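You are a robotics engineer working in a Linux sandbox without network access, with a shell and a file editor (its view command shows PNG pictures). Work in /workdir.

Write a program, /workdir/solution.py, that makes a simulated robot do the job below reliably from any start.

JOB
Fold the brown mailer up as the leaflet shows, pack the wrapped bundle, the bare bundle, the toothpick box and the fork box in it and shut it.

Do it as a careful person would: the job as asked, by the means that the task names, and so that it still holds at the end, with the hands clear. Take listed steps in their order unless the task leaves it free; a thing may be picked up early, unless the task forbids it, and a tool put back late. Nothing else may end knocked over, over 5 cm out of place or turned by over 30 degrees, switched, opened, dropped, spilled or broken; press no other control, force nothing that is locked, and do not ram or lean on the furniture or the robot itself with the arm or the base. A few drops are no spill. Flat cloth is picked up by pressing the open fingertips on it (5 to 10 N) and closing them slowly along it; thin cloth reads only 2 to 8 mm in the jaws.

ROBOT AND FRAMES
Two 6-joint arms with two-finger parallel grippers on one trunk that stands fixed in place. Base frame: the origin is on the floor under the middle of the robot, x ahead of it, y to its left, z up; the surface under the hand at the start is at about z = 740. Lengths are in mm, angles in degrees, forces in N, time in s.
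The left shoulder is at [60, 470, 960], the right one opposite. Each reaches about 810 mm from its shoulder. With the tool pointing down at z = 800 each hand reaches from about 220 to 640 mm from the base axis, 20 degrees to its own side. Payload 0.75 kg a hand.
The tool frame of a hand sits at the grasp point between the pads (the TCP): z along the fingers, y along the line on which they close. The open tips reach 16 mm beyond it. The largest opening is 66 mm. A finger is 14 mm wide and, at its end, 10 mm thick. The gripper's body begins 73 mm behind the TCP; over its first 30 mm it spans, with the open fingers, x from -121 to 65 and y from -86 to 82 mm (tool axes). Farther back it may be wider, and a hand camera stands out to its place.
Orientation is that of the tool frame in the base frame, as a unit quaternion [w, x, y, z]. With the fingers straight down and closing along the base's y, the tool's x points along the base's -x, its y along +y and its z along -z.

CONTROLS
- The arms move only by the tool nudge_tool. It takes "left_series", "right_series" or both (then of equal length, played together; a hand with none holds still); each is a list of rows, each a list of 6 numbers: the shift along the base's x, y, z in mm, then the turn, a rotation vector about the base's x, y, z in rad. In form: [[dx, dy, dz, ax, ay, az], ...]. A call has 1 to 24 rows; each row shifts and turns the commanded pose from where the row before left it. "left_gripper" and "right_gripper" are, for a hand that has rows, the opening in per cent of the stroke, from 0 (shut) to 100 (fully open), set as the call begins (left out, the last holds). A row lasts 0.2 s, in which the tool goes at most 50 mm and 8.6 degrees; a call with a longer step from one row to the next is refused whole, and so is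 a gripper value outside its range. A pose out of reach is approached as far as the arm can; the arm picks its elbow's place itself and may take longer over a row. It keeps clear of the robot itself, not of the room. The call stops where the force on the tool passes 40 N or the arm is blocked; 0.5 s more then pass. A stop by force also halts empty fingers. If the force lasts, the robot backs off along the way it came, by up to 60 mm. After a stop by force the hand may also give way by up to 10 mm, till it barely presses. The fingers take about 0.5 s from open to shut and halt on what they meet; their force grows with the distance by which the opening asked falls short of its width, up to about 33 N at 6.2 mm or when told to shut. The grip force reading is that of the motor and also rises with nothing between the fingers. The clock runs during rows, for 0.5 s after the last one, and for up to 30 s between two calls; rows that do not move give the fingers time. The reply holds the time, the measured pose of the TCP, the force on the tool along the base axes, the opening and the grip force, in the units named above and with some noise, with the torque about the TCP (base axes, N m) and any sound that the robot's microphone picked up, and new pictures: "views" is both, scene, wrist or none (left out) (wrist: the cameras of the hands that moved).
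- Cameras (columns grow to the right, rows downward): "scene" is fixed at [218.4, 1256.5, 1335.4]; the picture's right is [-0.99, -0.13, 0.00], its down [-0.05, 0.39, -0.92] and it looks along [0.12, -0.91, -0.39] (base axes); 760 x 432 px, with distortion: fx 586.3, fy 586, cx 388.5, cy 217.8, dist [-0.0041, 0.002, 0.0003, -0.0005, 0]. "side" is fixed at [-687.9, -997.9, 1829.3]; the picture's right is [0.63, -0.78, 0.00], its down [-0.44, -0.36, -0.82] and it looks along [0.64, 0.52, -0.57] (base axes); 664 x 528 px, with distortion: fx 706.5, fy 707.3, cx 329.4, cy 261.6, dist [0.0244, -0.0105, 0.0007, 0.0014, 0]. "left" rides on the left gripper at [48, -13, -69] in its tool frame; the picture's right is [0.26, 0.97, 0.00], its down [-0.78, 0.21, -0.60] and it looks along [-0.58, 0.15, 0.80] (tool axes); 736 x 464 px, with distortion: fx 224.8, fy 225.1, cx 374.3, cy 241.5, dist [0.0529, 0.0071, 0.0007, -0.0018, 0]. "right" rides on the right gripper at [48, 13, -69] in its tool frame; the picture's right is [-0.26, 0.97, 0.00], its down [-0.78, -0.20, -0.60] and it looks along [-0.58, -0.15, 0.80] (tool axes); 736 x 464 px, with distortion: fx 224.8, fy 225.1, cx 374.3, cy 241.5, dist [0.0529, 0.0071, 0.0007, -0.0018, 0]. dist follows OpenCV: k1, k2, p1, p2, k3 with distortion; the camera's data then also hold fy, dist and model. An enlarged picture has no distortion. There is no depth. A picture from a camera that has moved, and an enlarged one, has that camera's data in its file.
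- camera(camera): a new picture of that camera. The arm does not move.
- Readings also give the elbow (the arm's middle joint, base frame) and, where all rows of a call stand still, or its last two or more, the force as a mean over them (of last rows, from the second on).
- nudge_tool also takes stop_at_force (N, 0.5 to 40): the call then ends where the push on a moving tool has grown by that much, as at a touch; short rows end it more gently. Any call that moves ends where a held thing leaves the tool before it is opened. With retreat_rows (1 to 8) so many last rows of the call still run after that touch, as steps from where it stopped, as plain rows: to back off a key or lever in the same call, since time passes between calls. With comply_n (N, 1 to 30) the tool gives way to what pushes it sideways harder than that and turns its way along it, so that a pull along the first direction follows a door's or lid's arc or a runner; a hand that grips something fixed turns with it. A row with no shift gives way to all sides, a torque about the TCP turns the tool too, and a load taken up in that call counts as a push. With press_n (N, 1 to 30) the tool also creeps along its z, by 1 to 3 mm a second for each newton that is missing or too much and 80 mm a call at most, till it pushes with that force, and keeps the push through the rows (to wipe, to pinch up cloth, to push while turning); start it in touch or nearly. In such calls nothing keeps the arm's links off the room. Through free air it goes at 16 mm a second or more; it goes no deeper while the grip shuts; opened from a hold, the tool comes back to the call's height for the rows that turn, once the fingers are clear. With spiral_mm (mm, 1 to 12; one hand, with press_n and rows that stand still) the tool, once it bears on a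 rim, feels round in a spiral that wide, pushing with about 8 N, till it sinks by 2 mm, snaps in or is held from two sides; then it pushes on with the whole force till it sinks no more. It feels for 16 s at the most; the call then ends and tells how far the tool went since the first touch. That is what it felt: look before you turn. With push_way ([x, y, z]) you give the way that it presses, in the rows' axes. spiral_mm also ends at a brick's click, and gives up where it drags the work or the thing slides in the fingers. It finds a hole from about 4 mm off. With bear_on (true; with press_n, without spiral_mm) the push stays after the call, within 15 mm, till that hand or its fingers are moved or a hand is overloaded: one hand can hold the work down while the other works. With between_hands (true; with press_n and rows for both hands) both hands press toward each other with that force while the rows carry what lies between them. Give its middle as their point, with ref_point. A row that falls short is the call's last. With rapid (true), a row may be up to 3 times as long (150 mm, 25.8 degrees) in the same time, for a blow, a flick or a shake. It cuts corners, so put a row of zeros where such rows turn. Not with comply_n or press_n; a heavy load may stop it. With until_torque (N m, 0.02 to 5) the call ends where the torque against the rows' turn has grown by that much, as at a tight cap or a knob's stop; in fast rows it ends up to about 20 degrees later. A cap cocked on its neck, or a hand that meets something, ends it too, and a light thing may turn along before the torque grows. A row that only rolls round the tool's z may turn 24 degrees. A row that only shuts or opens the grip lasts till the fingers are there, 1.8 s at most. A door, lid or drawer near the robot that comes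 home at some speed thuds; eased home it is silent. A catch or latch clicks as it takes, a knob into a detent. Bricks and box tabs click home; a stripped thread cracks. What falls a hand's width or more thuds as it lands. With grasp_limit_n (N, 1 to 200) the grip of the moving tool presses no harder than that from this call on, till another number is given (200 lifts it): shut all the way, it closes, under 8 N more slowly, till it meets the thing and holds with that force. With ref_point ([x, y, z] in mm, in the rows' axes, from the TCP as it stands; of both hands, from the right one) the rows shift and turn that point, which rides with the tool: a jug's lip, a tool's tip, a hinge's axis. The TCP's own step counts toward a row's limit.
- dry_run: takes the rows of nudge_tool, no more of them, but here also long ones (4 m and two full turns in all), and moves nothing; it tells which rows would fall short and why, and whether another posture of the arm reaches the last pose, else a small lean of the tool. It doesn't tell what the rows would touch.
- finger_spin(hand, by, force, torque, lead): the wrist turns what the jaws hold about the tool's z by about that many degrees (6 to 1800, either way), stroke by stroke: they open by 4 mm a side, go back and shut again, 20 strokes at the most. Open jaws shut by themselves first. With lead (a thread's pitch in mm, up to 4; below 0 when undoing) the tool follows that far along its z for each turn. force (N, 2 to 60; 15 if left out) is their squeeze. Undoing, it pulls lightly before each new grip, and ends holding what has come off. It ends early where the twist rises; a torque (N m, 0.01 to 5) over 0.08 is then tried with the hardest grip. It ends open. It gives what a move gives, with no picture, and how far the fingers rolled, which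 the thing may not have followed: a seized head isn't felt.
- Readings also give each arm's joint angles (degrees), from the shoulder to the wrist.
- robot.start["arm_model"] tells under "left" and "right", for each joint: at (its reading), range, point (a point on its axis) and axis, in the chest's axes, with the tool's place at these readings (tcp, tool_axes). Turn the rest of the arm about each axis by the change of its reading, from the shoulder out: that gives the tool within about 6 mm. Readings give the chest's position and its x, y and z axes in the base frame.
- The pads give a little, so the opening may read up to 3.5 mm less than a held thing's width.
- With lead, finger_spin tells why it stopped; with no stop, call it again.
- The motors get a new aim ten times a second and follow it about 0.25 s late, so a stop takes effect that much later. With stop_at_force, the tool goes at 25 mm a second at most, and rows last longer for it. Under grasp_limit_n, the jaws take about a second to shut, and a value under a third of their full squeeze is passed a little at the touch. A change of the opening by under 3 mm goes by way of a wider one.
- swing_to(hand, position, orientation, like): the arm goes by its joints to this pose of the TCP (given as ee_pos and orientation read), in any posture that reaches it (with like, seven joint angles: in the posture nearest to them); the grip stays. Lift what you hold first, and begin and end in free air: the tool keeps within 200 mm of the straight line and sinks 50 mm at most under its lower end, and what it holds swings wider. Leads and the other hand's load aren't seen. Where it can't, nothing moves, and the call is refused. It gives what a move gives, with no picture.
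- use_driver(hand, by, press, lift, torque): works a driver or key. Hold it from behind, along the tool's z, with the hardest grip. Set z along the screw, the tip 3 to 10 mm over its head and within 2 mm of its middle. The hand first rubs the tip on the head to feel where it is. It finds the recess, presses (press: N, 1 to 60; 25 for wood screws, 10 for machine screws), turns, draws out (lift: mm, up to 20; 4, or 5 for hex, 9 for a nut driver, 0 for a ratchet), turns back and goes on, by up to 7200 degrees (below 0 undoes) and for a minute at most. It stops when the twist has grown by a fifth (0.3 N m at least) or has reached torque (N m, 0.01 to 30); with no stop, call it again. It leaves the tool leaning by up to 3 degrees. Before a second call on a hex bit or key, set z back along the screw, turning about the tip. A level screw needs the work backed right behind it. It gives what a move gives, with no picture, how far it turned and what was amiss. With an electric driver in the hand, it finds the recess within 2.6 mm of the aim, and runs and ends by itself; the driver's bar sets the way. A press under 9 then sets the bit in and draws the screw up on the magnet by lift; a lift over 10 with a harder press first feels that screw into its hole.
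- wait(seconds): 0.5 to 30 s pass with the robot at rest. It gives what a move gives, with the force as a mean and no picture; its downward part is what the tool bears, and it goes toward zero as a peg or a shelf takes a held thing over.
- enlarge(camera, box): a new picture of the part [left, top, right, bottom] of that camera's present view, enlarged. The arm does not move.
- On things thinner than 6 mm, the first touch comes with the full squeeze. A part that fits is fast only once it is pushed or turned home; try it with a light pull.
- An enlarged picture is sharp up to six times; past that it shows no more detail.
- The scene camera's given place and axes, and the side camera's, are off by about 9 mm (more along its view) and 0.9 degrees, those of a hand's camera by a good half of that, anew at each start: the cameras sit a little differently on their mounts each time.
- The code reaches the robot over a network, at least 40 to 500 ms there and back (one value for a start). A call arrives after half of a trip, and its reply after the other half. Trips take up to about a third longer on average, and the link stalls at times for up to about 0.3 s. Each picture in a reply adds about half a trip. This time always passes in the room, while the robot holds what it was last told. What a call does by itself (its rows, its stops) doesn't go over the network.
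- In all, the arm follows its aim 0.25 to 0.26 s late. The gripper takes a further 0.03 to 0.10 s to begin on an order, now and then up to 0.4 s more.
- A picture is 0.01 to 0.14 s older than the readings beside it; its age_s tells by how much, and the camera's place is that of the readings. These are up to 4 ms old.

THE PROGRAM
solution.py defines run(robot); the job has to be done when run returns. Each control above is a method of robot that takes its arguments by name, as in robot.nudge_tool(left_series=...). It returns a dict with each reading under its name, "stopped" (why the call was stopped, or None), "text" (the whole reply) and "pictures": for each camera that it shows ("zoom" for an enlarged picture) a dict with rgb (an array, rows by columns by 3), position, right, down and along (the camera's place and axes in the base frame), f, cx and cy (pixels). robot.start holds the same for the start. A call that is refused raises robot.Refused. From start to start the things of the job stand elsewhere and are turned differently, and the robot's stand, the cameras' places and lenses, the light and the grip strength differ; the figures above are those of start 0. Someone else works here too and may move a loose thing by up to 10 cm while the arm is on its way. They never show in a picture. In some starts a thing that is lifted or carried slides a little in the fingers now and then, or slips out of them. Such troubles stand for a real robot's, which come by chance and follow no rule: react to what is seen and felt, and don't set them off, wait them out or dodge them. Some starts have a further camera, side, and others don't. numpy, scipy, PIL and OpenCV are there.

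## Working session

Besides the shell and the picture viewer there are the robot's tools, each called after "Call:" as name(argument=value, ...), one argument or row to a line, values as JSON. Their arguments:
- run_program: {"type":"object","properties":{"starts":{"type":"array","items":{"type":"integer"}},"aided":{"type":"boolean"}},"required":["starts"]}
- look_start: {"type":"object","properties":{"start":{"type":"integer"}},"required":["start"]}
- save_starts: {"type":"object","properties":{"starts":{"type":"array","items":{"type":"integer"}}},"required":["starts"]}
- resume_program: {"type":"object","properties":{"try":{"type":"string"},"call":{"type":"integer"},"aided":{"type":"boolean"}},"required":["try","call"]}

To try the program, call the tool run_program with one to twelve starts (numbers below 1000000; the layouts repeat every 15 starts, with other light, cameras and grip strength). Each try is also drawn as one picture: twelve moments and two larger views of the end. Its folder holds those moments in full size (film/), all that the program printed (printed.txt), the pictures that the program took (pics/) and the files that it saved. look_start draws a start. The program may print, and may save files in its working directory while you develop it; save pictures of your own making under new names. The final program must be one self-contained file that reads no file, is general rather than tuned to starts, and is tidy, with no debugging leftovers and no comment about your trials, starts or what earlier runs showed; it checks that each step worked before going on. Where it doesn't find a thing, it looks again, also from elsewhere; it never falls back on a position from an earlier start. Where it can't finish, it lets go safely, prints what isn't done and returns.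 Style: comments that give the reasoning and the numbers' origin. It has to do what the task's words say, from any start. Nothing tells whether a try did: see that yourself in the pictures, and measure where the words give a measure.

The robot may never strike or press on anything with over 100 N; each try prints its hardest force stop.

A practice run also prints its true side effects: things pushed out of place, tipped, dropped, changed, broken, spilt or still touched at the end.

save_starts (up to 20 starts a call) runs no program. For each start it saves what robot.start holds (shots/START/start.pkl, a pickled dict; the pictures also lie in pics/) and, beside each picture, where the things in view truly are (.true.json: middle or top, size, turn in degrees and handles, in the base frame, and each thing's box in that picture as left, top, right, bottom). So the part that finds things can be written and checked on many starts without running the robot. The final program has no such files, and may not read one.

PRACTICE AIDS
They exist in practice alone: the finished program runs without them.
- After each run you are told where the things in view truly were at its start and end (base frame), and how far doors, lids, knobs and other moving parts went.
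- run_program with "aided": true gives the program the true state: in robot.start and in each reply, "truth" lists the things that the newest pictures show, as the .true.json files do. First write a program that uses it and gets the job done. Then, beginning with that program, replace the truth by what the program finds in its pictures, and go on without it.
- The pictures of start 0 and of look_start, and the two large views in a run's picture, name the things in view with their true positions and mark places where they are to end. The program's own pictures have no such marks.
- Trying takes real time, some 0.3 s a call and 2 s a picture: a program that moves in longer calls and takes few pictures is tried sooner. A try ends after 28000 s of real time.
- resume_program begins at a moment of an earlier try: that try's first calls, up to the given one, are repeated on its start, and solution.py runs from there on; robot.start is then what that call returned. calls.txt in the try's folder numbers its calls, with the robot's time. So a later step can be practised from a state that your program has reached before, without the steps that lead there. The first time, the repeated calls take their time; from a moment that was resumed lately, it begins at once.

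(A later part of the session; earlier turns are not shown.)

Call:
run_program(
  starts=[8],
  aided=true,
)

```text
start 8: the program ran to its end; ended at 4 s after 7 calls; force stops 0; side effects: none; picture: runs/002_start8/film.png
truly, at the start (base frame, mm): brown mailer middle [362.0, 15.0, 741.0], turned -82.0 degrees; wrapped bundle middle [416.0, 317.0, 750.0], turned -105.0 degrees; brown mailer inside top [366.0, 15.0, 743.0], turned -82.0 degrees; bare bundle middle [493.0, -303.0, 750.0], turned -83.0 degrees; toothpick box middle [379.0, 445.0, 750.0], turned 5.0 degrees; fork box middle [455.0, -371.0, 750.0], turned -2.0 degrees; brown mailer right front ear middle [301.0, -153.0, 741.0], turned to -0.0 degrees (shut 90.0, open 0.0); brown mailer right outer wall middle [384.0, -150.0, 741.0], turned to 0.0 degrees (shut 90.0, open 0.0); brown mailer right wall top middle [388.0, -181.0, 741.0], turned to 0.0 degrees (shut 90.0, open 0.0); brown mailer left outer wall middle [339.0, 179.0, 741.0], turned to 0.0 degrees (shut 90.0, open 0.0); brown mailer front wall middle [279.0, 4.0, 741.0], turned to -0.0 degrees (shut 90.0, open 0.0); brown mailer right inner wall middle [393.0, -212.0, 741.0], turned to 0.0 degrees (shut 90.0, open 0.0); brown mailer left wall top middle [335.0, 211.0, 741.0], turned to 0.0 degrees (shut 90.0, open 0.0); brown mailer left front ear middle [259.0, 161.0, 741.0], turned to -0.0 degrees (shut 90.0, open 0.0); brown mailer right back ear middle [465.0, -131.0, 741.0], turned to 0.0 degrees (shut 90.0, open 0.0); brown mailer left inner wall middle [331.0, 242.0, 741.0], turned to 0.0 degrees (shut 90.0, open 0.0)
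truly, at the end (base frame, mm): brown mailer middle [362.0, 15.0, 741.0], turned -82.0 degrees; wrapped bundle middle [416.0, 317.0, 750.0], turned -105.0 degrees; brown mailer inside top [366.0, 15.0, 743.0], turned -82.0 degrees; bare bundle middle [493.0, -303.0, 750.0], turned -83.0 degrees; toothpick box middle [379.0, 445.0, 750.0], turned 5.0 degrees; fork box middle [455.0, -371.0, 750.0], turned -2.0 degrees; brown mailer right front ear middle [301.0, -153.0, 741.0], turned to -0.0 degrees (shut 90.0, open 0.0); brown mailer right outer wall middle [384.0, -150.0, 741.0], turned to 0.0 degrees (shut 90.0, open 0.0); brown mailer right wall top middle [388.0, -181.0, 741.0], turned to 0.0 degrees (shut 90.0, open 0.0); brown mailer left outer wall middle [339.0, 179.0, 741.0], turned to 0.0 degrees (shut 90.0, open 0.0); brown mailer front wall middle [279.0, 4.0, 741.0], turned to -0.0 degrees (shut 90.0, open 0.0); brown mailer right inner wall middle [393.0, -212.0, 741.0], turned to 0.0 degrees (shut 90.0, open 0.0); brown mailer left wall top middle [335.0, 211.0, 741.0], turned to 0.0 degrees (shut 90.0, open 0.0); brown mailer left front ear middle [259.0, 161.0, 741.0], turned to -0.0 degrees (shut 90.0, open 0.0); brown mailer right back ear middle [465.0, -131.0, 741.0], turned to 0.0 degrees (shut 90.0, open 0.0); brown mailer left inner wall middle [331.0, 242.0, 741.0], turned to 0.0 degrees (shut 90.0, open 0.0)
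truly, parts that move: brown mailer right front ear turns from 90 (shut) to 0 (open) degrees: -0 at the start, -0 to -0 on the way, -0 at the end; brown mailer right outer wall turns from 90 (shut) to 0 (open) degrees: 0 at the start, 0 to 0 on the way, 0 at the end; brown mailer right wall top turns from 90 (shut) to 0 (open) degrees: 0 at the start, 0 to 0 on the way, 0 at the end; brown mailer left outer wall turns from 90 (shut) to 0 (open) degrees: 0 at the start, 0 to 0 on the way, 0 at the end; brown mailer front wall turns from 90 (shut) to 0 (open) degrees: -0 at the start, -0 to -0 on the way, -0 at the end; brown mailer right inner wall turns from 90 (shut) to 0 (open) degrees: 0 at the start, 0 to 0 on the way, 0 at the end; brown mailer left wall top turns from 90 (shut) to 0 (open) degrees: 0 at the start, 0 to 0 on the way, 0 at the end; brown mailer left front ear turns from 90 (shut) to 0 (open) degrees: -0 at the start, -0 to -0 on the way, -0 at the end
ndle", "centre": [493.0, -303.0, 750.0], "size": [25.0, 205.0, 20.0], "yaw": -83.0, "tilt": 0, "foot_top_z": [740.0, 760.0]}, {"name": "toothpick box", "centre": [379.0, 445.0, 750.0], "size": [72.0, 40.0, 20.0], "yaw": 5.0, "tilt": 0, "foot_top_z": [740.0, 760.0]}, {"name": "fork box", "centre": [455.0, -371.0, 750.0], "size": [98.0, 40.0, 20.0], "yaw": -2.0, "tilt": 0, "foot_top_z": [740.0, 760.0]}, {"name": "brown mailer right front ear", "centre": [301.0, -153.0, 741.0], "handles": [[308.0, -172.0, 741.0]], "moves": "turns", "axis": [-0.99, -0.13, 0.0], "pivot": [296.0, -129.0, 741.0], "now": -0.0, "shut_open": [90.0, 0.0]}, {"name": "brown mailer right outer wall", "centre": [384.0, -150.0, 741.0], "moves": "turns", "axis": [-0.99, -0.13, 0.0], "pivot": [380.0, -121.0, 741.0], "now": 0.0, "shut_open":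 [90.0, 0.0]}, {"name": "brown mailer right wall top", "centre": [388.0, -181.0, 741.0], "moves": "turns", "axis": [-0.99, -0.13, 0.0], "pivot": [388.0, -178.0, 741.0], "now": 0.0, "shut_open": [90.0, 0.0]}, {"name": "brown mailer left outer wall", "centre": [339.0, 179.0, 741.0], "moves": "turns", "axis": [0.99, 0.13, 0.0], "pivot": [343.0, 151.0, 741.0], "now": 0.0, "shut_open": [90.0, 0.0]}, {"name": "brown mailer front wall", "centre": [279.0, 4.0, 741.0], "moves": "turns", "axis": [-0.13, 0.99, 0.0], "pivot": [307.0, 7.0, 741.0], "now": -0.0, "shut_open": [90.0, 0.0]}, {"name": "brown mailer right inner wall", "centre": [393.0, -212.0, 741.0], "handles": [[395.0, -232.0, 741.0]], "moves": "turns", "axis": [-0.99, -0.13, 0.0], "pivot": [389.0, -184.0, 741.0], "now": 0.0, "shut_open": [90.0, 0.0]}, {"name": "brown mailer left wall top", "centre": [335.0, 211.0, 741.0], "moves": "turns", "axis": [0.99, 0.13, 0.0], "pivot": [336.0, 207.0, 741.0], "now": 0.0, "shut_open": [90.0, 0.0]}, {"name": "brown mailer left front ear", "centre": [259.0, 161.0, 741.0], "handles": [[260.0, 180.0, 741.0]], "moves": "turns", "axis": [0.99, 0.13, 0.0], "pivot": [260.0, 136.0, 741.0], "now": -0.0, "shut_open": [90.0, 0.0]}, {"name": "brown mailer right back ear", "centre": [465.0, -131.0, 741.0], "handles": [[464.0, -150.0, 741.0]], "moves": "turns", "axis": [-0.99, -0.13, 0.0], "pivot": [464.0, -106.0, 741.0], "now": 0.0, "shut_open": [90.0, 0.0]}, {"name": "brown mailer left inner wall", "centre": [331.0, 242.0, 741.0], "handles": [[328.0, 262.0, 741.0]], "moves": "turns", "axis": [0.99, 0.13, 0.0], "pivot": [335.0, 214.0, 741.0], "now": 0.0, "shut_open": [90.0, 0.0]}]
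```

```bash
cd /workdir; ls -R runs/002_start8; cat runs/002_start8/calls.txt; head -c 3000 runs/002_start8/printed.txt; cat runs/002_start8/pics/001*.json
```

```text
runs/002_start8:
calls.txt
film
film.png
pics
printed.txt
solution.py

runs/002_start8/film:
00_0s.png
01_0s.png
02_0s.png
03_0s.png
04_0s.png
05_0s.png
06_4s.png
07_4s.png
08_4s.png
09_4s.png
10_4s.png
11_4s.png

runs/002_start8/pics:
000_left.json
000_left.png
000_right.json
000_right.png
000_scene.json
000_scene.png
000_side.json
000_side.png
001_zoom.json
001_zoom.png
002_zoom.json
002_zoom.png
003_zoom.json
003_zoom.png
004_zoom.json
004_zoom.png
005_zoom.json
005_zoom.png
006_zoom.json
006_zoom.png
007_zoom.json
007_zoom.png
1 0.3 s enlarge
2 0.8 s enlarge
3 1.4 s enlarge
4 2.0 s enlarge
5 2.5 s enlarge
6 3.1 s enlarge
7 3.7 s enlarge
['Refused', 'start']
[{"name": "brown mailer", "centre": [362.0, 15.0, 741.0], "size": [274.0, 111.0, 3.0], "yaw": -82.0, "tilt": 0, "foot_top_z": [740.0, 743.0]}, {"name": "wrapped bundle", "centre": [416.0, 317.0, 750.0], "size": [26.0, 240.0, 20.0], "yaw": -105.0, "tilt": 0, "foot_top_z": [740.0, 760.0]}, {"name": "brown mailer inside", "top": [366.0, 15.0, 743.0], "size": [230.0, 84.0], "yaw": -82.0}, {"name": "bare bundle", "centre": [493.0, -303.0, 750.0], "size": [25.0, 205.0, 20.0], "yaw": -83.0, "tilt": 0, "foot_top_z": [740.0, 760.0]}, {"name": "toothpick box", "centre": [379.0, 445.0, 750.0], "size": [72.0, 40.0, 20.0], "yaw": 5.0, "tilt": 0, "foot_top_z": [740.0, 760.0]}, {"name": "fork box", "centre": [455.0, -371.0, 750.0], "size": [98.0, 40.0, 20.0], "yaw": -2.0, "tilt": 0, "foot_top_z": [740.0, 760.0]}, {"name": "brown mailer right front ear", "centre": [301.0, -153.0, 741.0], "handles": [[308.0, -172.0, 741.0]], "moves": "turns", "axis": [-0.99, -0.13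, 0.0], "pivot": [296.0, -129.0, 741.0], "now": -0.0, "shut_open": [90.0, 0.0]}, {"name": "brown mailer right outer wall", "centre": [384.0, -150.0, 741.0], "moves": "turns", "axis": [-0.99, -0.13, 0.0], "pivot": [380.0, -121.0, 741.0], "now": 0.0, "shut_open": [90.0, 0.0]}, {"name": "brown mailer right wall top", "centre": [388.0, -181.0, 741.0], "moves": "turns", "axis": [-0.99, -0.13, 0.0], "pivot": [388.0, -178.0, 741.0], "now": 0.0, "shut_open": [90.0, 0.0]}, {"name": "brown mailer left outer wall", "centre": [339.0, 179.0, 741.0], "moves": "turns", "axis": [0.99, 0.13, 0.0], "pivot": [343.0, 151.0, 741.0], "now": 0.0, "shut_open": [90.0, 0.0]}, {"name": "brown mailer front wall", "centre": [279.0, 4.0, 741.0], "moves": "turns", "axis": [-0.13, 0.99, 0.0], "pivot": [307.0, 7.0, 741.0], "now": -0.0, "shut_open": [90.0, 0.0]}, {"name": "brown mailer right inner wall", "centre": [393.0, -212.0, 741.0], "handles": [[395.0, -232.0, 741.0]], "moves": "turns", "axis": [-0.99, -0.13, 0.0], "pivot": [389.0, -184.0, 741.0], "now": 0.0, "shut_open": [90.0, 0.0]}, {"name": "brown mailer left wall top", "centre": [335.0, 211.0, 741.0], "moves": "turns", "axis": [0.99, 0.13, 0.0], "pivot": [336.0, 207.0, 741.0], "now": 0.0, "shut_open": [90.0, 0.0]}, {"name": "brown mailer left front ear", "centre": [259.0, 161.0, 741.0], "handles": [[260.0, 180.0, 741.0]], "moves": "turns", "axis": [0.99, 0.13, 0.0], "pivot": [260.0, 136.0, 741.0], "now": -0.0, "shut_open": [90.0, 0.0]}, {"name": "brown mailer right back ear", "centre": [465.0, -131.0, 741.0], "handles": [[464.0, -150.0, 741.0]], "moves": "turns", "axis": [-0.99, -0.13, 0.0], "pivot": [464.0, -106.0, 741.0], "now": 0.0, "shut_open": [90.0, 0.0]}, {"name": "brown mailer left inner wall", "centre": [331.0, 242.0, 741.0], "handles":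 [[328.0, 262.0, 741.0]], "moves": "turns", "axis": [0.99, 0.13, 0.0], "pivot": [335.0, 214.0, 741.0], "now": 0.0, "shut_open": [90.0, 0.0]}]
1.35 times; it has an f, cx and cy of its own
dict_keys(['stopped', 'text'{"position": [37.4, -784.5, 1262.5], "right": [0.8552, -0.5183, 0.0], "down": [-0.2414, -0.3983, -0.8849], "along": [0.4586, 0.7568, -0.4657], "f": 793.5, "cx": 229.2, "cy": 214.2, "age_s": 0.125}
```

View /workdir/runs/002_start8/pics/001_zoom.png

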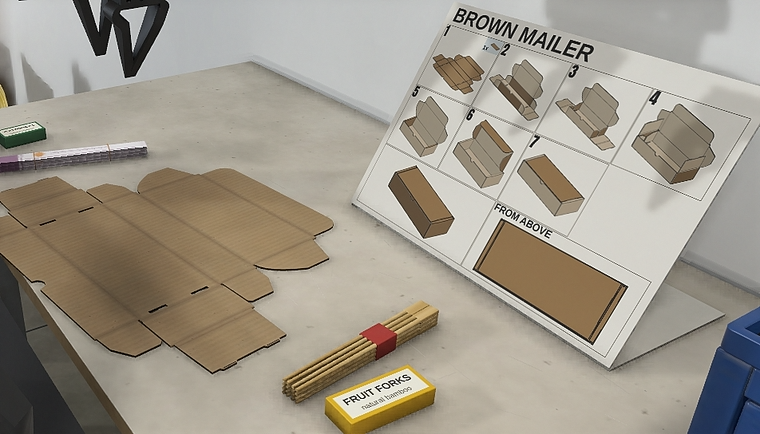

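View /workdir/runs/002_start8/pics/002_zoom.png

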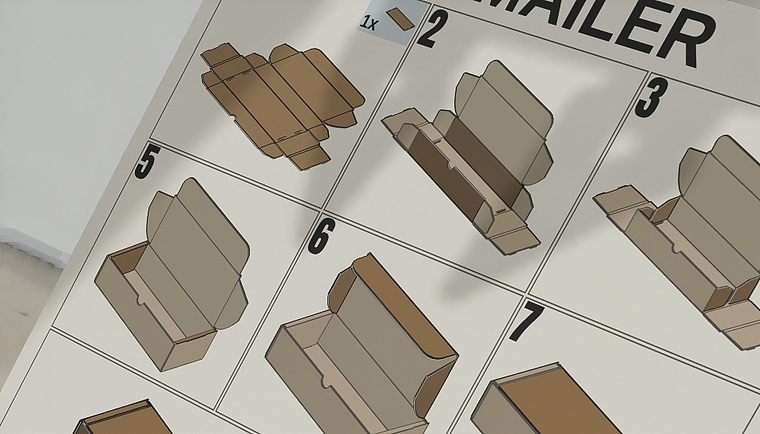

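View /workdir/runs/002_start8/pics/003_zoom.png

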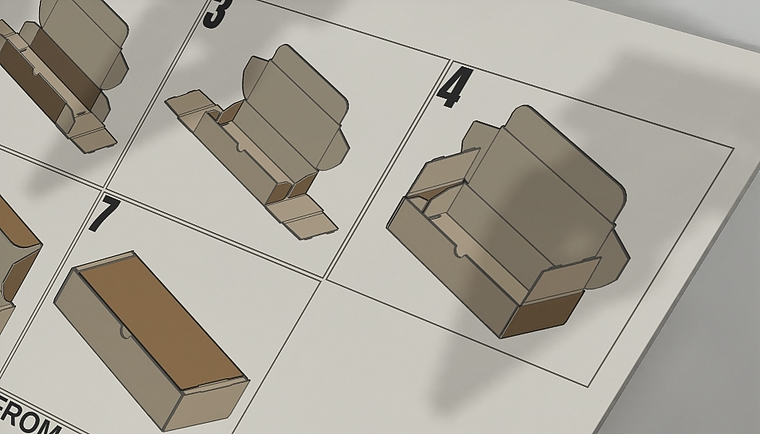

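View /workdir/runs/002_start8/pics/004_zoom.png

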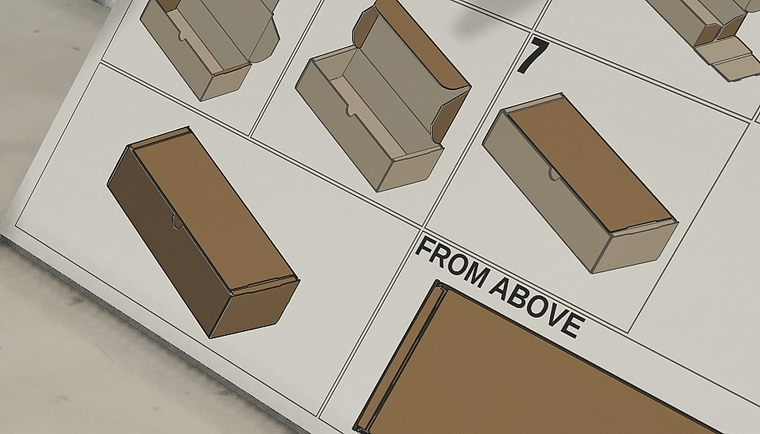

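View /workdir/runs/002_start8/pics/006_zoom.png

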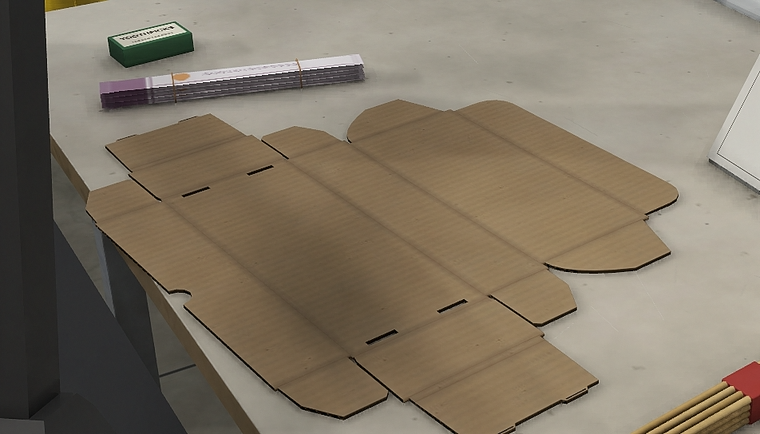

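```bash
cd /workdir; pip list 2>/dev/null | head -40; which gcc g++ cc; cat > tmp/geo.py <<'E'
import numpy as np, json, glob, collections
acc=collections.defaultdict(list)
for i in range(15):
    T={}
    for f in glob.glob(f'shots/{i}/pics/*.true.json'):
        for t in json.load(open(f))['things']: T[t['name']]=t
    a=np.array(T['brown mailer left inner wall']['pivot'])[:2]; b=np.array(T['brown mailer right inner wall']['pivot'])[:2]
    Y=(a-b)/np.linalg.norm(a-b); X=np.array([Y[1],-Y[0]]); c=np.array(T['brown mailer']['centre'])[:2]
    for n,t in T.items():
        if 'pivot' in t:
            f=lambda p: [(np.array(p)[:2]-c)@X,(np.array(p)[:2]-c)@Y]
            acc[n].append(f(t['pivot'])+f(t['centre'])+(f(t['handles'][0]) if 'handles' in t else [0,0]))
for n in sorted(acc): print(n,len(acc[n]),np.round(np.mean(acc[n],0),1))
E
python3 tmp/geo.py
cat > solution.py <<'E'
import numpy as np, json, time
def show(r,tag=''):
    print(tag,r['time_s'],r['stopped'],'L',r['left_ee_pos'],r['left_orientation'],r['left_ft_force'],r['left_opening'],'R',r['right_ee_pos'],r['right_orientation'],r['right_ft_force'],r['right_opening'])
def run(robot):
    s=robot.start; show(s)
    t=time.time()
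    def go(l,rr,n=8,**k):
        r=robot.nudge_tool(left_series=[[x/n for x in l]]*n,right_series=[[x/n for x in rr]]*n,**k); show(r,'%.1f'%(time.time()-t)); return r
    L=np.array(s['left_ee_pos']); R=np.array(s['right_ee_pos'])
    r=go(list(np.array([470,120,1000])-L)+[0,0,0],list(np.array([470,-120,1000])-R)+[0,0,0])
    print(r['text'])
    r=go([0,0,0,0,0,0],[0,0,0,0,0,0],n=2)
    r=go([0,0,0,0,0,0],[0,0,0,0,0,0],n=2,views='both')
    print(r['text'])
    print([t['name'] for t in r['truth']])
    r=go([60,0,0,0,0,0],[60,0,0,0,0,0],n=4,views='wrist')
    print([t['name'] for t in r['truth']])
    for b in ([190,150,340,250],[300,150,450,250],[200,220,350,320],[320,200,470,300]):
        r=robot.enlarge(camera='scene', box=b); print(time.time()-t)
        print([t for t in r['truth'] if 'lid' in t['name'] or 'back wall' in t['name'] or 'flap' in t['name']])
    r=go([-60,0,-100,0,0,0],[-60,0,-100,0,0,0],n=4,views='wrist',left_gripper=0,right_gripper=50)
    r=go([-1,0,0,0,0,0],[0,0,-1,0,0,0],n=1)
    r=go([-1,0,0,0,0,0],[0,0,-1,0,0,0],n=1)
    r=go([-1,0,0,0,0,0],[0,0,-1,0,0,0],n=1)
    r=go([-5,0,0,0,0,0],[0,0,-5,0,0,0],n=1)
    r=go([5,0,0,0,0,0],[0,0,5,0,0,0],n=1)
    r=go([5,0,0,0,0,0],[0,0,5,0,0,0],n=1)
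    r=go([5,0,0,0,0,0],[0,0,5,0,0,0],n=1,views='both')
    r=robot.enlarge(camera='scene', box=[250,0,450,200])
E
```

```text
which: no gcc in (/usr/local/sbin:/usr/local/bin:/usr/sbin:/usr/bin:/sbin:/bin)
which: no g++ in (/usr/local/sbin:/usr/local/bin:/usr/sbin:/usr/bin:/sbin:/bin)
which: no cc in (/usr/local/sbin:/usr/local/bin:/usr/sbin:/usr/bin:/sbin:/bin)
Traceback (most recent call last):
  File "/workdir/tmp/geo.py", line 7, in <module>
    a=np.array(T['brown mailer left inner wall']['pivot'])[:2]; b=np.array(T['brown mailer right inner wall']['pivot'])[:2]
               ~^^^^^^^^^^^^^^^^^^^^^^^^^^^^^^^^
KeyError: 'brown mailer left inner wall'
```

Call:
run_program(
  starts=[8],
  aided=true,
)

```text
start 8: the program ran to its end; ended at 21 s after 17 calls; force stops 0; side effects: none; picture: runs/003_start8/film.png
truly, at the start (base frame, mm): brown mailer middle [362.0, 15.0, 741.0], turned -82.0 degrees; wrapped bundle middle [416.0, 317.0, 750.0], turned -105.0 degrees; brown mailer inside top [366.0, 15.0, 743.0], turned -82.0 degrees; bare bundle middle [493.0, -303.0, 750.0], turned -83.0 degrees; toothpick box middle [379.0, 445.0, 750.0], turned 5.0 degrees; fork box middle [455.0, -371.0, 750.0], turned -2.0 degrees; brown mailer right front ear middle [301.0, -153.0, 741.0], turned to -0.0 degrees (shut 90.0, open 0.0); brown mailer right outer wall middle [384.0, -150.0, 741.0], turned to 0.0 degrees (shut 90.0, open 0.0); brown mailer right wall top middle [388.0, -181.0, 741.0], turned to 0.0 degrees (shut 90.0, open 0.0); brown mailer left outer wall middle [339.0, 179.0, 741.0], turned to 0.0 degrees (shut 90.0, open 0.0); brown mailer front wall middle [279.0, 4.0, 741.0], turned to -0.0 degrees (shut 90.0, open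 0.0); brown mailer right inner wall middle [393.0, -212.0, 741.0], turned to 0.0 degrees (shut 90.0, open 0.0); brown mailer left wall top middle [335.0, 211.0, 741.0], turned to 0.0 degrees (shut 90.0, open 0.0); brown mailer left front ear middle [259.0, 161.0, 741.0], turned to -0.0 degrees (shut 90.0, open 0.0); brown mailer right back ear middle [465.0, -131.0, 741.0], turned to 0.0 degrees (shut 90.0, open 0.0); brown mailer left inner wall middle [331.0, 242.0, 741.0], turned to 0.0 degrees (shut 90.0, open 0.0)
truly, at the end (base frame, mm): brown mailer middle [362.0, 15.0, 741.0], turned -82.0 degrees; wrapped bundle middle [416.0, 317.0, 750.0], turned -105.0 degrees; brown mailer inside top [366.0, 15.0, 743.0], turned -82.0 degrees; bare bundle middle [493.0, -303.0, 750.0], turned -83.0 degrees; toothpick box middle [379.0, 445.0, 750.0], turned 5.0 degrees; fork box middle [455.0, -371.0, 750.0], turned -2.0 degrees; brown mailer right back ear middle [465.0, -131.0, 741.0], turned to 0.0 degrees (shut 90.0, open 0.0); brown mailer right outer wall middle [384.0, -150.0, 741.0], turned to 0.0 degrees (shut 90.0, open 0.0); brown mailer left back ear middle [422.0, 183.0, 741.0], turned to 0.0 degrees (shut 90.0, open 0.0); brown mailer right wall top middle [388.0, -181.0, 741.0], turned to 0.0 degrees (shut 90.0, open 0.0); brown mailer left lid wing middle [508.0, 183.0, 741.0], turned to 0.0 degrees (shut 90.0, open 0.0); brown mailer back wall middle [445.0, 26.0, 741.0], turned to -0.0 degrees (shut 90.0, open 0.0); brown mailer right inner wall middle [393.0, -212.0, 741.0], turned to 0.0 degrees (shut 90.0, open 0.0); brown mailer left outer wall middle [339.0, 179.0, 741.0], turned to 0.0 degrees (shut 90.0, open 0.0); brown mailer right lid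 wing middle [547.0, -108.0, 741.0], turned to 0.0 degrees (shut 90.0, open 0.0); brown mailer lid middle [527.0, 37.0, 741.0], turned to -0.0 degrees (shut 90.0, open 0.0)
truly, parts that move: brown mailer right front ear turns from 90 (shut) to 0 (open) degrees: -0 at the start, -0 to -0 on the way, -0 at the end; brown mailer right outer wall turns from 90 (shut) to 0 (open) degrees: 0 at the start, 0 to 0 on the way, 0 at the end; brown mailer right wall top turns from 90 (shut) to 0 (open) degrees: 0 at the start, 0 to 0 on the way, 0 at the end; brown mailer left outer wall turns from 90 (shut) to 0 (open) degrees: 0 at the start, 0 to 0 on the way, 0 at the end; brown mailer front wall turns from 90 (shut) to 0 (open) degrees: -0 at the start, -0 to -0 on the way, -0 at the end; brown mailer right inner wall turns from 90 (shut) to 0 (open) degrees: 0 at the start, 0 to 0 on the way, 0 at the end; brown mailer left wall top turns from 90 (shut) to 0 (open) degrees: 0 at the start, 0 to 0 on the way, 0 at the end; brown mailer left front ear turns from 90 (shut) to 0 (open) degrees: -0 at the start, -0 to -0 on the way, -0 at the end
]], 'moves': 'turns', 'axis': [0.13, -0.99, 0.0], 'pivot': [580.0, 45.0, 741.0], 'now': -0.0, 'shut_open': [90.0, 0.0]}]
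12.002151250839233
[{'name': 'brown mailer right lid wing', 'centre': [547.0, -108.0, 741.0], 'handles': [[561.0, -126.0, 741.0]], 'moves': 'turns', 'axis': [-0.99, -0.13, 0.0], 'pivot': [542.0, -88.0, 741.0], 'now': 0.0, 'shut_open': [90.0, 0.0]}, {'name': 'brown mailer left lid wing', 'centre': [508.0, 183.0, 741.0], 'handles': [[517.0, 203.0, 741.0]], 'moves': 'turns', 'axis': [0.99, 0.13, 0.0], 'pivot': [508.0, 162.0, 741.0], 'now': 0.0, 'shut_open': [90.0, 0.0]}, {'name': 'brown mailer lid', 'centre': [527.0, 37.0, 741.0], 'moves': 'turns', 'axis': [0.13, -0.99, 0.0], 'pivot': [473.0, 30.0, 741.0], 'now': -0.0, 'shut_open': [90.0, 0.0]}, {'name': 'brown mailer back wall', 'centre': [445.0, 26.0, 741.0], 'moves': 'turns', 'axis': [0.13, -0.99, 0.0], 'pivot': [417.0, 22.0, 741.0], 'now': -0.0, 'shut_open': [90.0, 0.0]}, {'name': 'brown mailer tuck flap', 'centre': [605.0, 48.0, 741.0], 'handles': [[622.0, 50.0, 741.0]], 'moves': 'turns', 'axis': [0.13, -0.99, 0.0], 'pivot': [580.0, 45.0, 741.0], 'now': -0.0, 'shut_open': [90.0, 0.0]}]
14.7 11.5 None L [431.5, 124.1, 884.0] [-0.015, -0.001, 1.0, 0.011] [14.6, -13.0, -2.2] 0.2 R [429.2, -123.7, 893.6] [-0.009, 0.0, 1.0, -0.006] [8.1, 6.8, -0.9] 33.0
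15.5 13.0 None L [429.9, 124.8, 883.3] [-0.015, -0.001, 1.0, 0.011] [15.0, -12.9, -1.1] 0.2 R [425.0, -127.6, 896.2] [-0.011, 0.0, 1.0, -0.008] [-8.0, -8.9, -0.5] 33.0
16.4 14.1 None L [427.9, 124.0, 883.0] [-0.015, -0.001, 1.0, 0.011] [15.0, -13.0, -1.5] 0.2 R [427.1, -125.3, 899.1] [-0.006, 0.0, 1.0, -0.004] [-10.6, -10.0, -0.2] 33.0
17.2 15.2 None L [427.2, 124.4, 883.6] [-0.015, -0.001, 1.0, 0.011] [14.4, -12.8, 0.0] 0.2 R [427.8, -124.9, 899.2] [-0.005, 0.0, 1.0, -0.003] [-8.5, -7.8, -0.1] 33.0
18.0 16.2 None L [422.6, 124.4, 884.0] [-0.014, 0.0, 1.0, 0.011] [14.5, -12.9, -1.0] 0.2 R [429.2, -123.3, 898.0] [-0.002, 0.0, 1.0, 0.0] [-2.1, -2.1, 3.6] 33.0
18.6 17.3 None L [422.9, 123.3, 887.4] [-0.013, 0.0, 1.0, 0.01] [-5.0, 4.0, -5.7] 0.2 R [428.7, -123.7, 897.8] [-0.004, 0.0, 1.0, -0.002] [-8.9, -9.5, -2.0] 33.0
19.5 18.4 None L [429.0, 122.1, 894.2] [-0.008, 0.0, 1.0, 0.005] [-9.5, 8.6, -2.8] 0.2 R [428.0, -124.4, 899.6] [-0.006, 0.0, 1.0, -0.004] [-9.0, -8.8, -2.7] 33.0
22.1 19.5 None L [434.4, 121.1, 900.4] [-0.003, -0.001, 1.0, 0.001] [-13.9, 12.5, -2.8] 0.2 R [427.9, -124.3, 902.6] [-0.008, 0.0, 1.0, -0.005] [-7.4, -7.5, -2.9] 33.0
```

```bash
cd /workdir; grep -v "^\[" runs/003_start8/printed.txt | cut -c1-330 | head -70; ls runs/003_start8/pics/*.png
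```

```text
 0.0 None L [319.7, 152.4, 1056.5] [-0.003, 0.001, 1.0, 0.004] [-0.4, 0.6, -1.1] 66.0 R [335.4, -114.0, 1037.0] [-0.003, 0.0, 1.0, -0.005] [-0.9, 0.1, -0.3] 66.0
1.3 2.4 None L [467.2, 120.4, 1000.2] [-0.003, -0.001, 1.0, 0.002] [-17.6, 13.7, -7.4] 66.0 R [467.4, -120.9, 1003.4] [-0.002, 0.001, 1.0, 0.0] [-17.9, -14.1, -7.8] 66.0
time_s: 2.4
left_ee_pos: [467.2, 120.4, 1000.2]
left_orientation: [-0.003, -0.001, 1.0, 0.002]
left_ft_force: [-17.6, 13.7, -7.4]
left_torque: [-0.13, -0.29, 0.05]
left_opening: 66.0
left_gripper_force: 0.0
left_joint angles: [40.6, 41.5, 0.0, 38.1, 0.1, 100.9, 40.6]
left_elbow: [243.1, 309.8, 1146.3]
right_ee_pos: [467.4, -120.9, 1003.4]
right_orientation: [-0.002, 0.001, 1.0, 0.0]
right_ft_force: [-17.9, -14.1, -7.8]
right_torque: [0.1, -0.25, -0.04]
right_opening: 66.0
right_gripper_force: 0.0
right_joint angles: [40.5, 41.2, 0.0, 37.9, 0.2, 101.1, 40.6]
right_elbow: [243.5, -310.9, 1145.7]
left joints allow a turn about the tool's z of: [210.0, -130.0]
right joints allow a turn about the tool's z of: [130.0, -210.0]
chest position: [0.3, 0.1, 959.9]
chest axes: [[1.0, 0.0, 0.0], [0.0, 1.0, 0.0], [0.0, 0.0, 1.0]]
2.0 3.7 None L [467.9, 119.9, 999.7] [-0.003, -0.001, 1.0, 0.002] [-16.8, 15.3, -7.2] 66.0 R [467.9, -120.8, 1003.4] [-0.002, 0.001, 1.0, 0.0] [-17.5, -13.7, -7.5] 66.0
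4.5 5.0 None L [468.0, 119.9, 999.8] [-0.003, -0.001, 1.0, 0.001] [-15.4, 13.3, -6.5] 66.0 R [468.0, -121.0, 1003.3] [-0.002, 0.001, 1.0, 0.0] [-11.4, -9.4, -2.9] 66.0
time_s: 5.0
left_ee_pos: [468.0, 119.9, 999.8]
left_orientation: [-0.003, -0.001, 1.0, 0.001]
left_ft_force: [-15.4, 13.3, -6.5]
left_mean force: [-16.59, 13.89, -7.08]
left_torque: [-0.14, -0.29, 0.05]
left_opening: 66.0
left_gripper_force: 0.1
left_joint angles: [40.6, 41.7, 0.0, 37.6, 0.2, 101.0, 40.6]
left_elbow: [245.1, 309.4, 1146.9]
right_ee_pos: [468.0, -121.0, 1003.3]
right_orientation: [-0.002, 0.001, 1.0, 0.0]
right_ft_force: [-11.4, -9.4, -2.9]
right_mean force: [-15.53, -12.53, -6.09]
right_torque: [-0.06, -0.1, -0.04]
right_opening: 66.0
right_gripper_force: 0.1
right_joint angles: [40.5, 41.3, 0.0, 37.7, 0.2, 101.1, 40.5]
right_elbow: [245.0, -312.5, 1145.4]
left joints allow a turn about the tool's z of: [210.0, -130.0]
right joints allow a turn about the tool's z of: [130.0, -210.0]
chest position: [0.3, 0.1, 959.9]
chest axes: [[1.0, 0.0, 0.0], [0.0, 1.0, 0.0], [0.0, 0.0, 1.0]]
7.1 6.9 None L [489.8, 119.8, 999.2] [-0.003, -0.001, 1.0, 0.002] [-9.4, 6.8, -2.8] 66.0 R [488.9, -120.9, 998.6] [-0.008, 0.0, 1.0, -0.004] [-8.0, -5.6, -1.6] 66.0
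8.33946704864502
9.597628593444824
10.79041075706482
12.002151250839233
14.7 11.5 None L [431.5, 124.1, 884.0] [-0.015, -0.001, 1.0, 0.011] [14.6, -13.0, -2.2] 0.2 R [429.2, -123.7, 893.6] [-0.009, 0.0, 1.0, -0.006] [8.1, 6.8, -0.9] 33.0
15.5 13.0 None L [429.9, 124.8, 883.3] [-0.015, -0.001, 1.0, 0.011] [15.0, -12.9, -1.1] 0.2 R [425.0, -127.6, 896.2] [-0.011, 0.0, 1.0, -0.008] [-8.0, -8.9, -0.5] 33.0
16.4 14.1 None L [427.9, 124.0, 883.0] [-0.015, -0.001, 1.0, 0.011] [15.0, -13.0, -1.5] 0.2 R [427.1, -125.3, 899.1] [-0.006, 0.0, 1.0, -0.004] [-10.6, -10.0, -0.2] 33.0
17.2 15.2 None L [427.2, 124.4, 883.6] [-0.015, -0.001, 1.0, 0.011] [14.4, -12.8, 0.0] 0.2 R [427.8, -124.9, 899.2] [-0.005, 0.0, 1.0, -0.003] [-8.5, -7.8, -0.1] 33.0
18.0 16.2 None L [422.6, 124.4, 884.0] [-0.014, 0.0, 1.0, 0.011] [14.5, -12.9, -1.0] 0.2 R [429.2, -123.3, 898.0] [-0.002, 0.0, 1.0, 0.0] [-2.1, -2.1, 3.6] 33.0
18.6 17.3 None L [422.9, 123.3, 887.4] [-0.013, 0.0, 1.0, 0.01] [-5.0, 4.0, -5.7] 0.2 R [428.7, -123.7, 897.8] [-0.004, 0.0, 1.0, -0.002] [-8.9, -9.5, -2.0] 33.0
19.5 18.4 None L [429.0, 122.1, 894.2] [-0.008, 0.0, 1.0, 0.005] [-9.5, 8.6, -2.8] 0.2 R [428.0, -124.4, 899.6] [-0.006, 0.0, 1.0, -0.004] [-9.0, -8.8, -2.7] 33.0
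22.1 19.5 None L [434.4, 121.1, 900.4] [-0.003, -0.001, 1.0, 0.001] [-13.9, 12.5, -2.8] 0.2 R [427.9, -124.3, 902.6] [-0.008, 0.0, 1.0, -0.005] [-7.4, -7.5, -2.9] 33.0
runs/003_start8/pics/000_left.png
runs/003_start8/pics/000_right.png
runs/003_start8/pics/000_scene.png
runs/003_start8/pics/000_side.png
runs/003_start8/pics/003_left.png
runs/003_start8/pics/003_right.png
runs/003_start8/pics/003_scene.png
runs/003_start8/pics/004_left.png
runs/003_start8/pics/004_right.png
runs/003_start8/pics/005_zoom.png
runs/003_start8/pics/006_zoom.png
runs/003_start8/pics/007_zoom.png
runs/003_start8/pics/008_zoom.png
runs/003_start8/pics/009_left.png
runs/003_start8/pics/009_right.png
runs/003_start8/pics/018_left.png
runs/003_start8/pics/018_right.png
runs/003_start8/pics/018_scene.png
runs/003_start8/pics/019_zoom.png
```

View /workdir/runs/003_start8/pics/003_left.png

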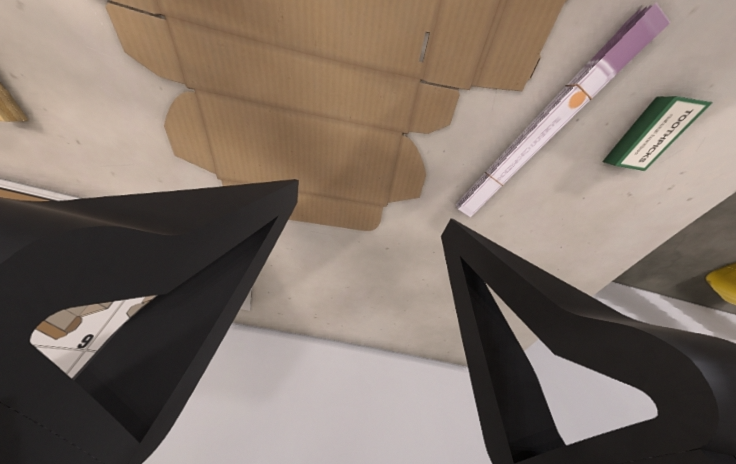

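View /workdir/runs/003_start8/pics/018_left.png

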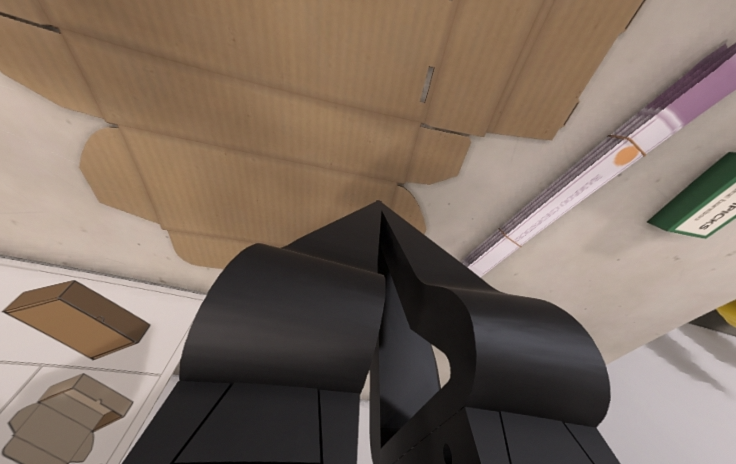

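View /workdir/runs/003_start8/pics/019_zoom.png

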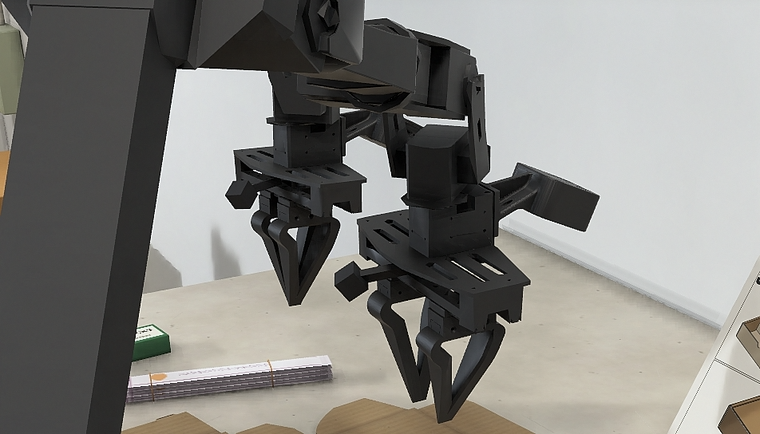

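```bash
cd /workdir; cat > tmp/chk.py <<'E'
import pickle, numpy as np
for i in range(15):
    d=pickle.load(open(f'shots/{i}/start.pkl','rb'))
    m=d['arm_model']
    print(i,d['chest position'],m['left']['point'][1],m['right']['point'][1],d['left_ee_pos'],d['right_ee_pos'],list(d['pictures']),[ (p['rgb'].shape[:2],p['f']) for p in d['pictures'].values()], d['left_opening'])
E
python3 tmp/chk.py
sed -i "s/^    a=np.array/    if 'brown mailer left inner wall' not in T or 'brown mailer right inner wall' not in T: continue\n    a=np.array/" tmp/geo.py; python3 tmp/geo.py
cat > solution.py <<'E'
import numpy as np, json, time
def run(robot):
    s=robot.start
    cmd={h:np.array(s[h+'_ee_pos']) for h in ('left','right')}
    def show(r,tag=''):
        o='%-16s %5.1f'%(tag,r['time_s'])
        for h in ('left','right'):
            q=r[h+'_orientation']
            o+=' | e %s rot %s F %s'%(np.round(np.array(r[h+'_ee_pos'])-cmd[h],1),np.round(np.array([q[0],q[1],q[3]])*114.6,1),np.round(r[h+'_ft_force']))
        print(o)
    def go(d,n=4,still=0,**k):
        l=np.array(d,float); rr=l*[1,-1,1]
        cmd['left']+=l; cmd['right']+=rr
        r=robot.nudge_tool(left_series=[list(l/n)+[0,0,0]]*n+[[0]*6]*still,right_series=[list(rr/n)+[0,0,0]]*n+[[0]*6]*still,**k); show(r,str(d)+'/%d'%n); return r
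    L=np.array([400,140,850])-cmd['left']; R=np.array([400,-140,850])-cmd['right']
    cmd['left']+=L; cmd['right']+=R
    r=robot.nudge_tool(left_series=[list(L/8)+[0,0,0]]*8,right_series=[list(R/8)+[0,0,0]]*8); show(r)
    for i in range(3): show(robot.wait(seconds=1),'wait')
    for i in range(3): go([0,0,0],1)
    for d in ([0,0,30],[0,0,-30],[30,0,0],[-30,0,0],[0,30,0],[0,-30,0]):
        go(d); show(robot.wait(seconds=2),'wait'); go([0,0,0],4); 
    for d in ([0,0,30],[0,0,-30],[30,0,0],[-30,0,0],[0,30,0],[0,-30,0]):
        go(d,20); 
    for i in range(6): go([0,0,-4],1)
    for i in range(6): go([0,0,4],1)
    for i in range(6): go([4,0,0],1)
    for i in range(6): go([-4,0,0],1)
E
```

```text
0 [-0.1, 0.0, 959.9] [60.0, 470.0, 0.0] [60.0, -470.0, 0.0] [324.3, 142.0, 1007.5] [333.5, -118.1, 1052.0] ['scene', 'right', 'left', 'side'] [((432, 760), 586.3), ((464, 736), 224.8), ((464, 736), 224.8), ((528, 664), 706.5)] 66.3
1 [0.1, 0.0, 960.0] [60.0, 470.0, 0.0] [60.0, -470.0, 0.0] [396.1, 219.4, 972.5] [337.0, -108.6, 977.3] ['scene', 'right', 'left', 'side'] [((432, 760), 586.3), ((464, 736), 224.8), ((464, 736), 224.8), ((528, 664), 706.5)] 66.0
2 [-0.1, -0.0, 960.0] [60.0, 470.0, 0.0] [60.0, -470.0, 0.0] [328.2, 132.7, 1054.7] [386.0, -160.2, 968.6] ['scene', 'right', 'left', 'side'] [((432, 760), 527.5), ((464, 736), 224.8), ((464, 736), 224.8), ((528, 664), 706.5)] 66.2
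3 [-0.0, 0.0, 959.9] [60.0, 470.0, 0.0] [60.0, -470.0, 0.0] [331.2, 126.3, 1050.0] [267.9, -111.2, 1071.8] ['scene', 'right', 'left', 'side'] [((432, 760), 480.5), ((464, 736), 224.8), ((464, 736), 224.8), ((528, 664), 706.5)] 66.0
4 [-0.2, -0.1, 959.9] [60.0, 470.0, 0.0] [60.0, -470.0, 0.0] [359.9, 212.8, 1024.1] [326.3, -138.3, 1019.2] ['scene', 'right', 'left', 'side'] [((432, 760), 586.3), ((464, 736), 224.8), ((464, 736), 224.8), ((528, 664), 476.5)] 65.7
5 [-0.1, 0.1, 960.0] [60.0, 470.0, 0.0] [60.0, -470.0, 0.0] [386.1, 159.6, 978.2] [278.1, -82.1, 1057.5] ['scene', 'right', 'left', 'side'] [((432, 760), 586.3), ((464, 736), 224.8), ((464, 736), 224.8), ((528, 664), 706.5)] 65.8
6 [0.0, -0.1, 960.2] [60.0, 470.0, 0.0] [60.0, -470.0, 0.0] [375.2, 184.7, 1021.0] [328.2, -132.3, 1001.8] ['scene', 'right', 'left', 'side'] [((432, 760), 524.1), ((464, 736), 224.8), ((464, 736), 224.8), ((528, 664), 706.5)] 66.0
7 [0.0, -0.0, 959.9] [60.0, 470.0, 0.0] [60.0, -470.0, 0.0] [403.3, 222.7, 990.2] [399.2, -204.7, 1000.0] ['scene', 'right', 'left', 'side'] [((432, 760), 586.3), ((464, 736), 224.8), ((464, 736), 224.8), ((528, 664), 706.5)] 66.0
8 [0.3, 0.1, 959.9] [60.0, 470.0, 0.0] [60.0, -470.0, 0.0] [319.7, 152.4, 1056.5] [335.4, -114.0, 1037.0] ['scene', 'right', 'left', 'side'] [((432, 760), 586.3), ((464, 736), 224.8), ((464, 736), 224.8), ((528, 664), 499.7)] 66.0
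9 [0.0, -0.2, 959.9] [60.0, 470.0, 0.0] [60.0, -470.0, 0.0] [363.4, 206.7, 1003.7] [342.3, -89.1, 1003.1] ['scene', 'right', 'left', 'side'] [((432, 760), 486.3), ((464, 736), 224.8), ((464, 736), 224.8), ((528, 664), 706.5)] 65.8
10 [-0.0, -0.1, 960.0] [60.0, 470.0, 0.0] [60.0, -470.0, 0.0] [366.1, 201.7, 971.3] [345.2, -76.8, 966.2] ['scene', 'right', 'left', 'side'] [((432, 760), 499.5), ((464, 736), 224.8), ((464, 736), 224.8), ((528, 664), 706.5)] 66.2
11 [0.1, 0.1, 959.9] [60.0, 470.0, 0.0] [60.0, -470.0, 0.0] [323.5, 144.8, 1005.8] [337.0, -108.1, 1048.3] ['scene', 'right', 'left', 'side'] [((432, 760), 586.3), ((464, 736), 224.8), ((464, 736), 224.8), ((528, 664), 706.5)] 66.0
12 [0.1, -0.0, 960.0] [60.0, 470.0, 0.0] [60.0, -470.0, 0.0] [308.3, 174.2, 1070.2] [320.5, -151.6, 1040.5] ['scene', 'right', 'left', 'side'] [((432, 760), 570.5), ((464, 736), 224.8), ((464, 736), 224.8), ((528, 664), 600.4)] 66.1
13 [0.1, 0.0, 960.0] [60.0, 470.0, 0.0] [60.0, -470.0, 0.0] [381.6, 170.9, 991.6] [379.8, -174.6, 979.0] ['scene', 'right', 'left', 'side'] [((432, 760), 586.3), ((464, 736), 224.8), ((464, 736), 224.8), ((528, 664), 706.5)] 66.0
14 [0.1, -0.1, 960.0] [60.0, 470.0, 0.0] [60.0, -470.0, 0.0] [332.7, 121.9, 1033.9] [270.0, -106.0, 1075.8] ['scene', 'right', 'left', 'side'] [((432, 760), 542.5), ((464, 736), 224.8), ((464, 736), 224.8), ((528, 664), 556.7)] 66.0
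brown mailer front wall 5 [-55.5  -0.3 -83.9   0.1   0.    0. ]
brown mailer left back ear 8 [ 84.7 133.7  82.5 158.2  78.6 177.4]
brown mailer left front ear 9 [-84.8 133.7 -82.8 158.2 -78.8 177.2]
brown mailer left inner wall 10 [ 0.000e+00  2.009e+02 -3.000e-01  2.289e+02 -1.000e-01  2.492e+02]
brown mailer left outer wall 10 [-1.000e-01  1.371e+02 -2.000e-01  1.661e+02  0.000e+00  0.000e+00]
brown mailer left wall top 10 [-1.000e-01  1.942e+02 -1.000e-01  1.978e+02  0.000e+00  0.000e+00]
brown mailer right back ear 8 [  84.7 -134.    82.7 -158.6   79.1 -177.4]
brown mailer right front ear 10 [ -84.6 -133.9  -82.7 -158.5  -78.5 -177.5]
brown mailer right inner wall 10 [ 0.000e+00 -2.010e+02  1.000e-01 -2.293e+02  1.000e-01 -2.495e+02]
brown mailer right outer wall 10 [ 0.000e+00 -1.374e+02  1.000e-01 -1.660e+02  0.000e+00  0.000e+00]
brown mailer right wall top 10 [ 0.000e+00 -1.946e+02  1.000e-01 -1.978e+02  0.000e+00  0.000e+00]
```

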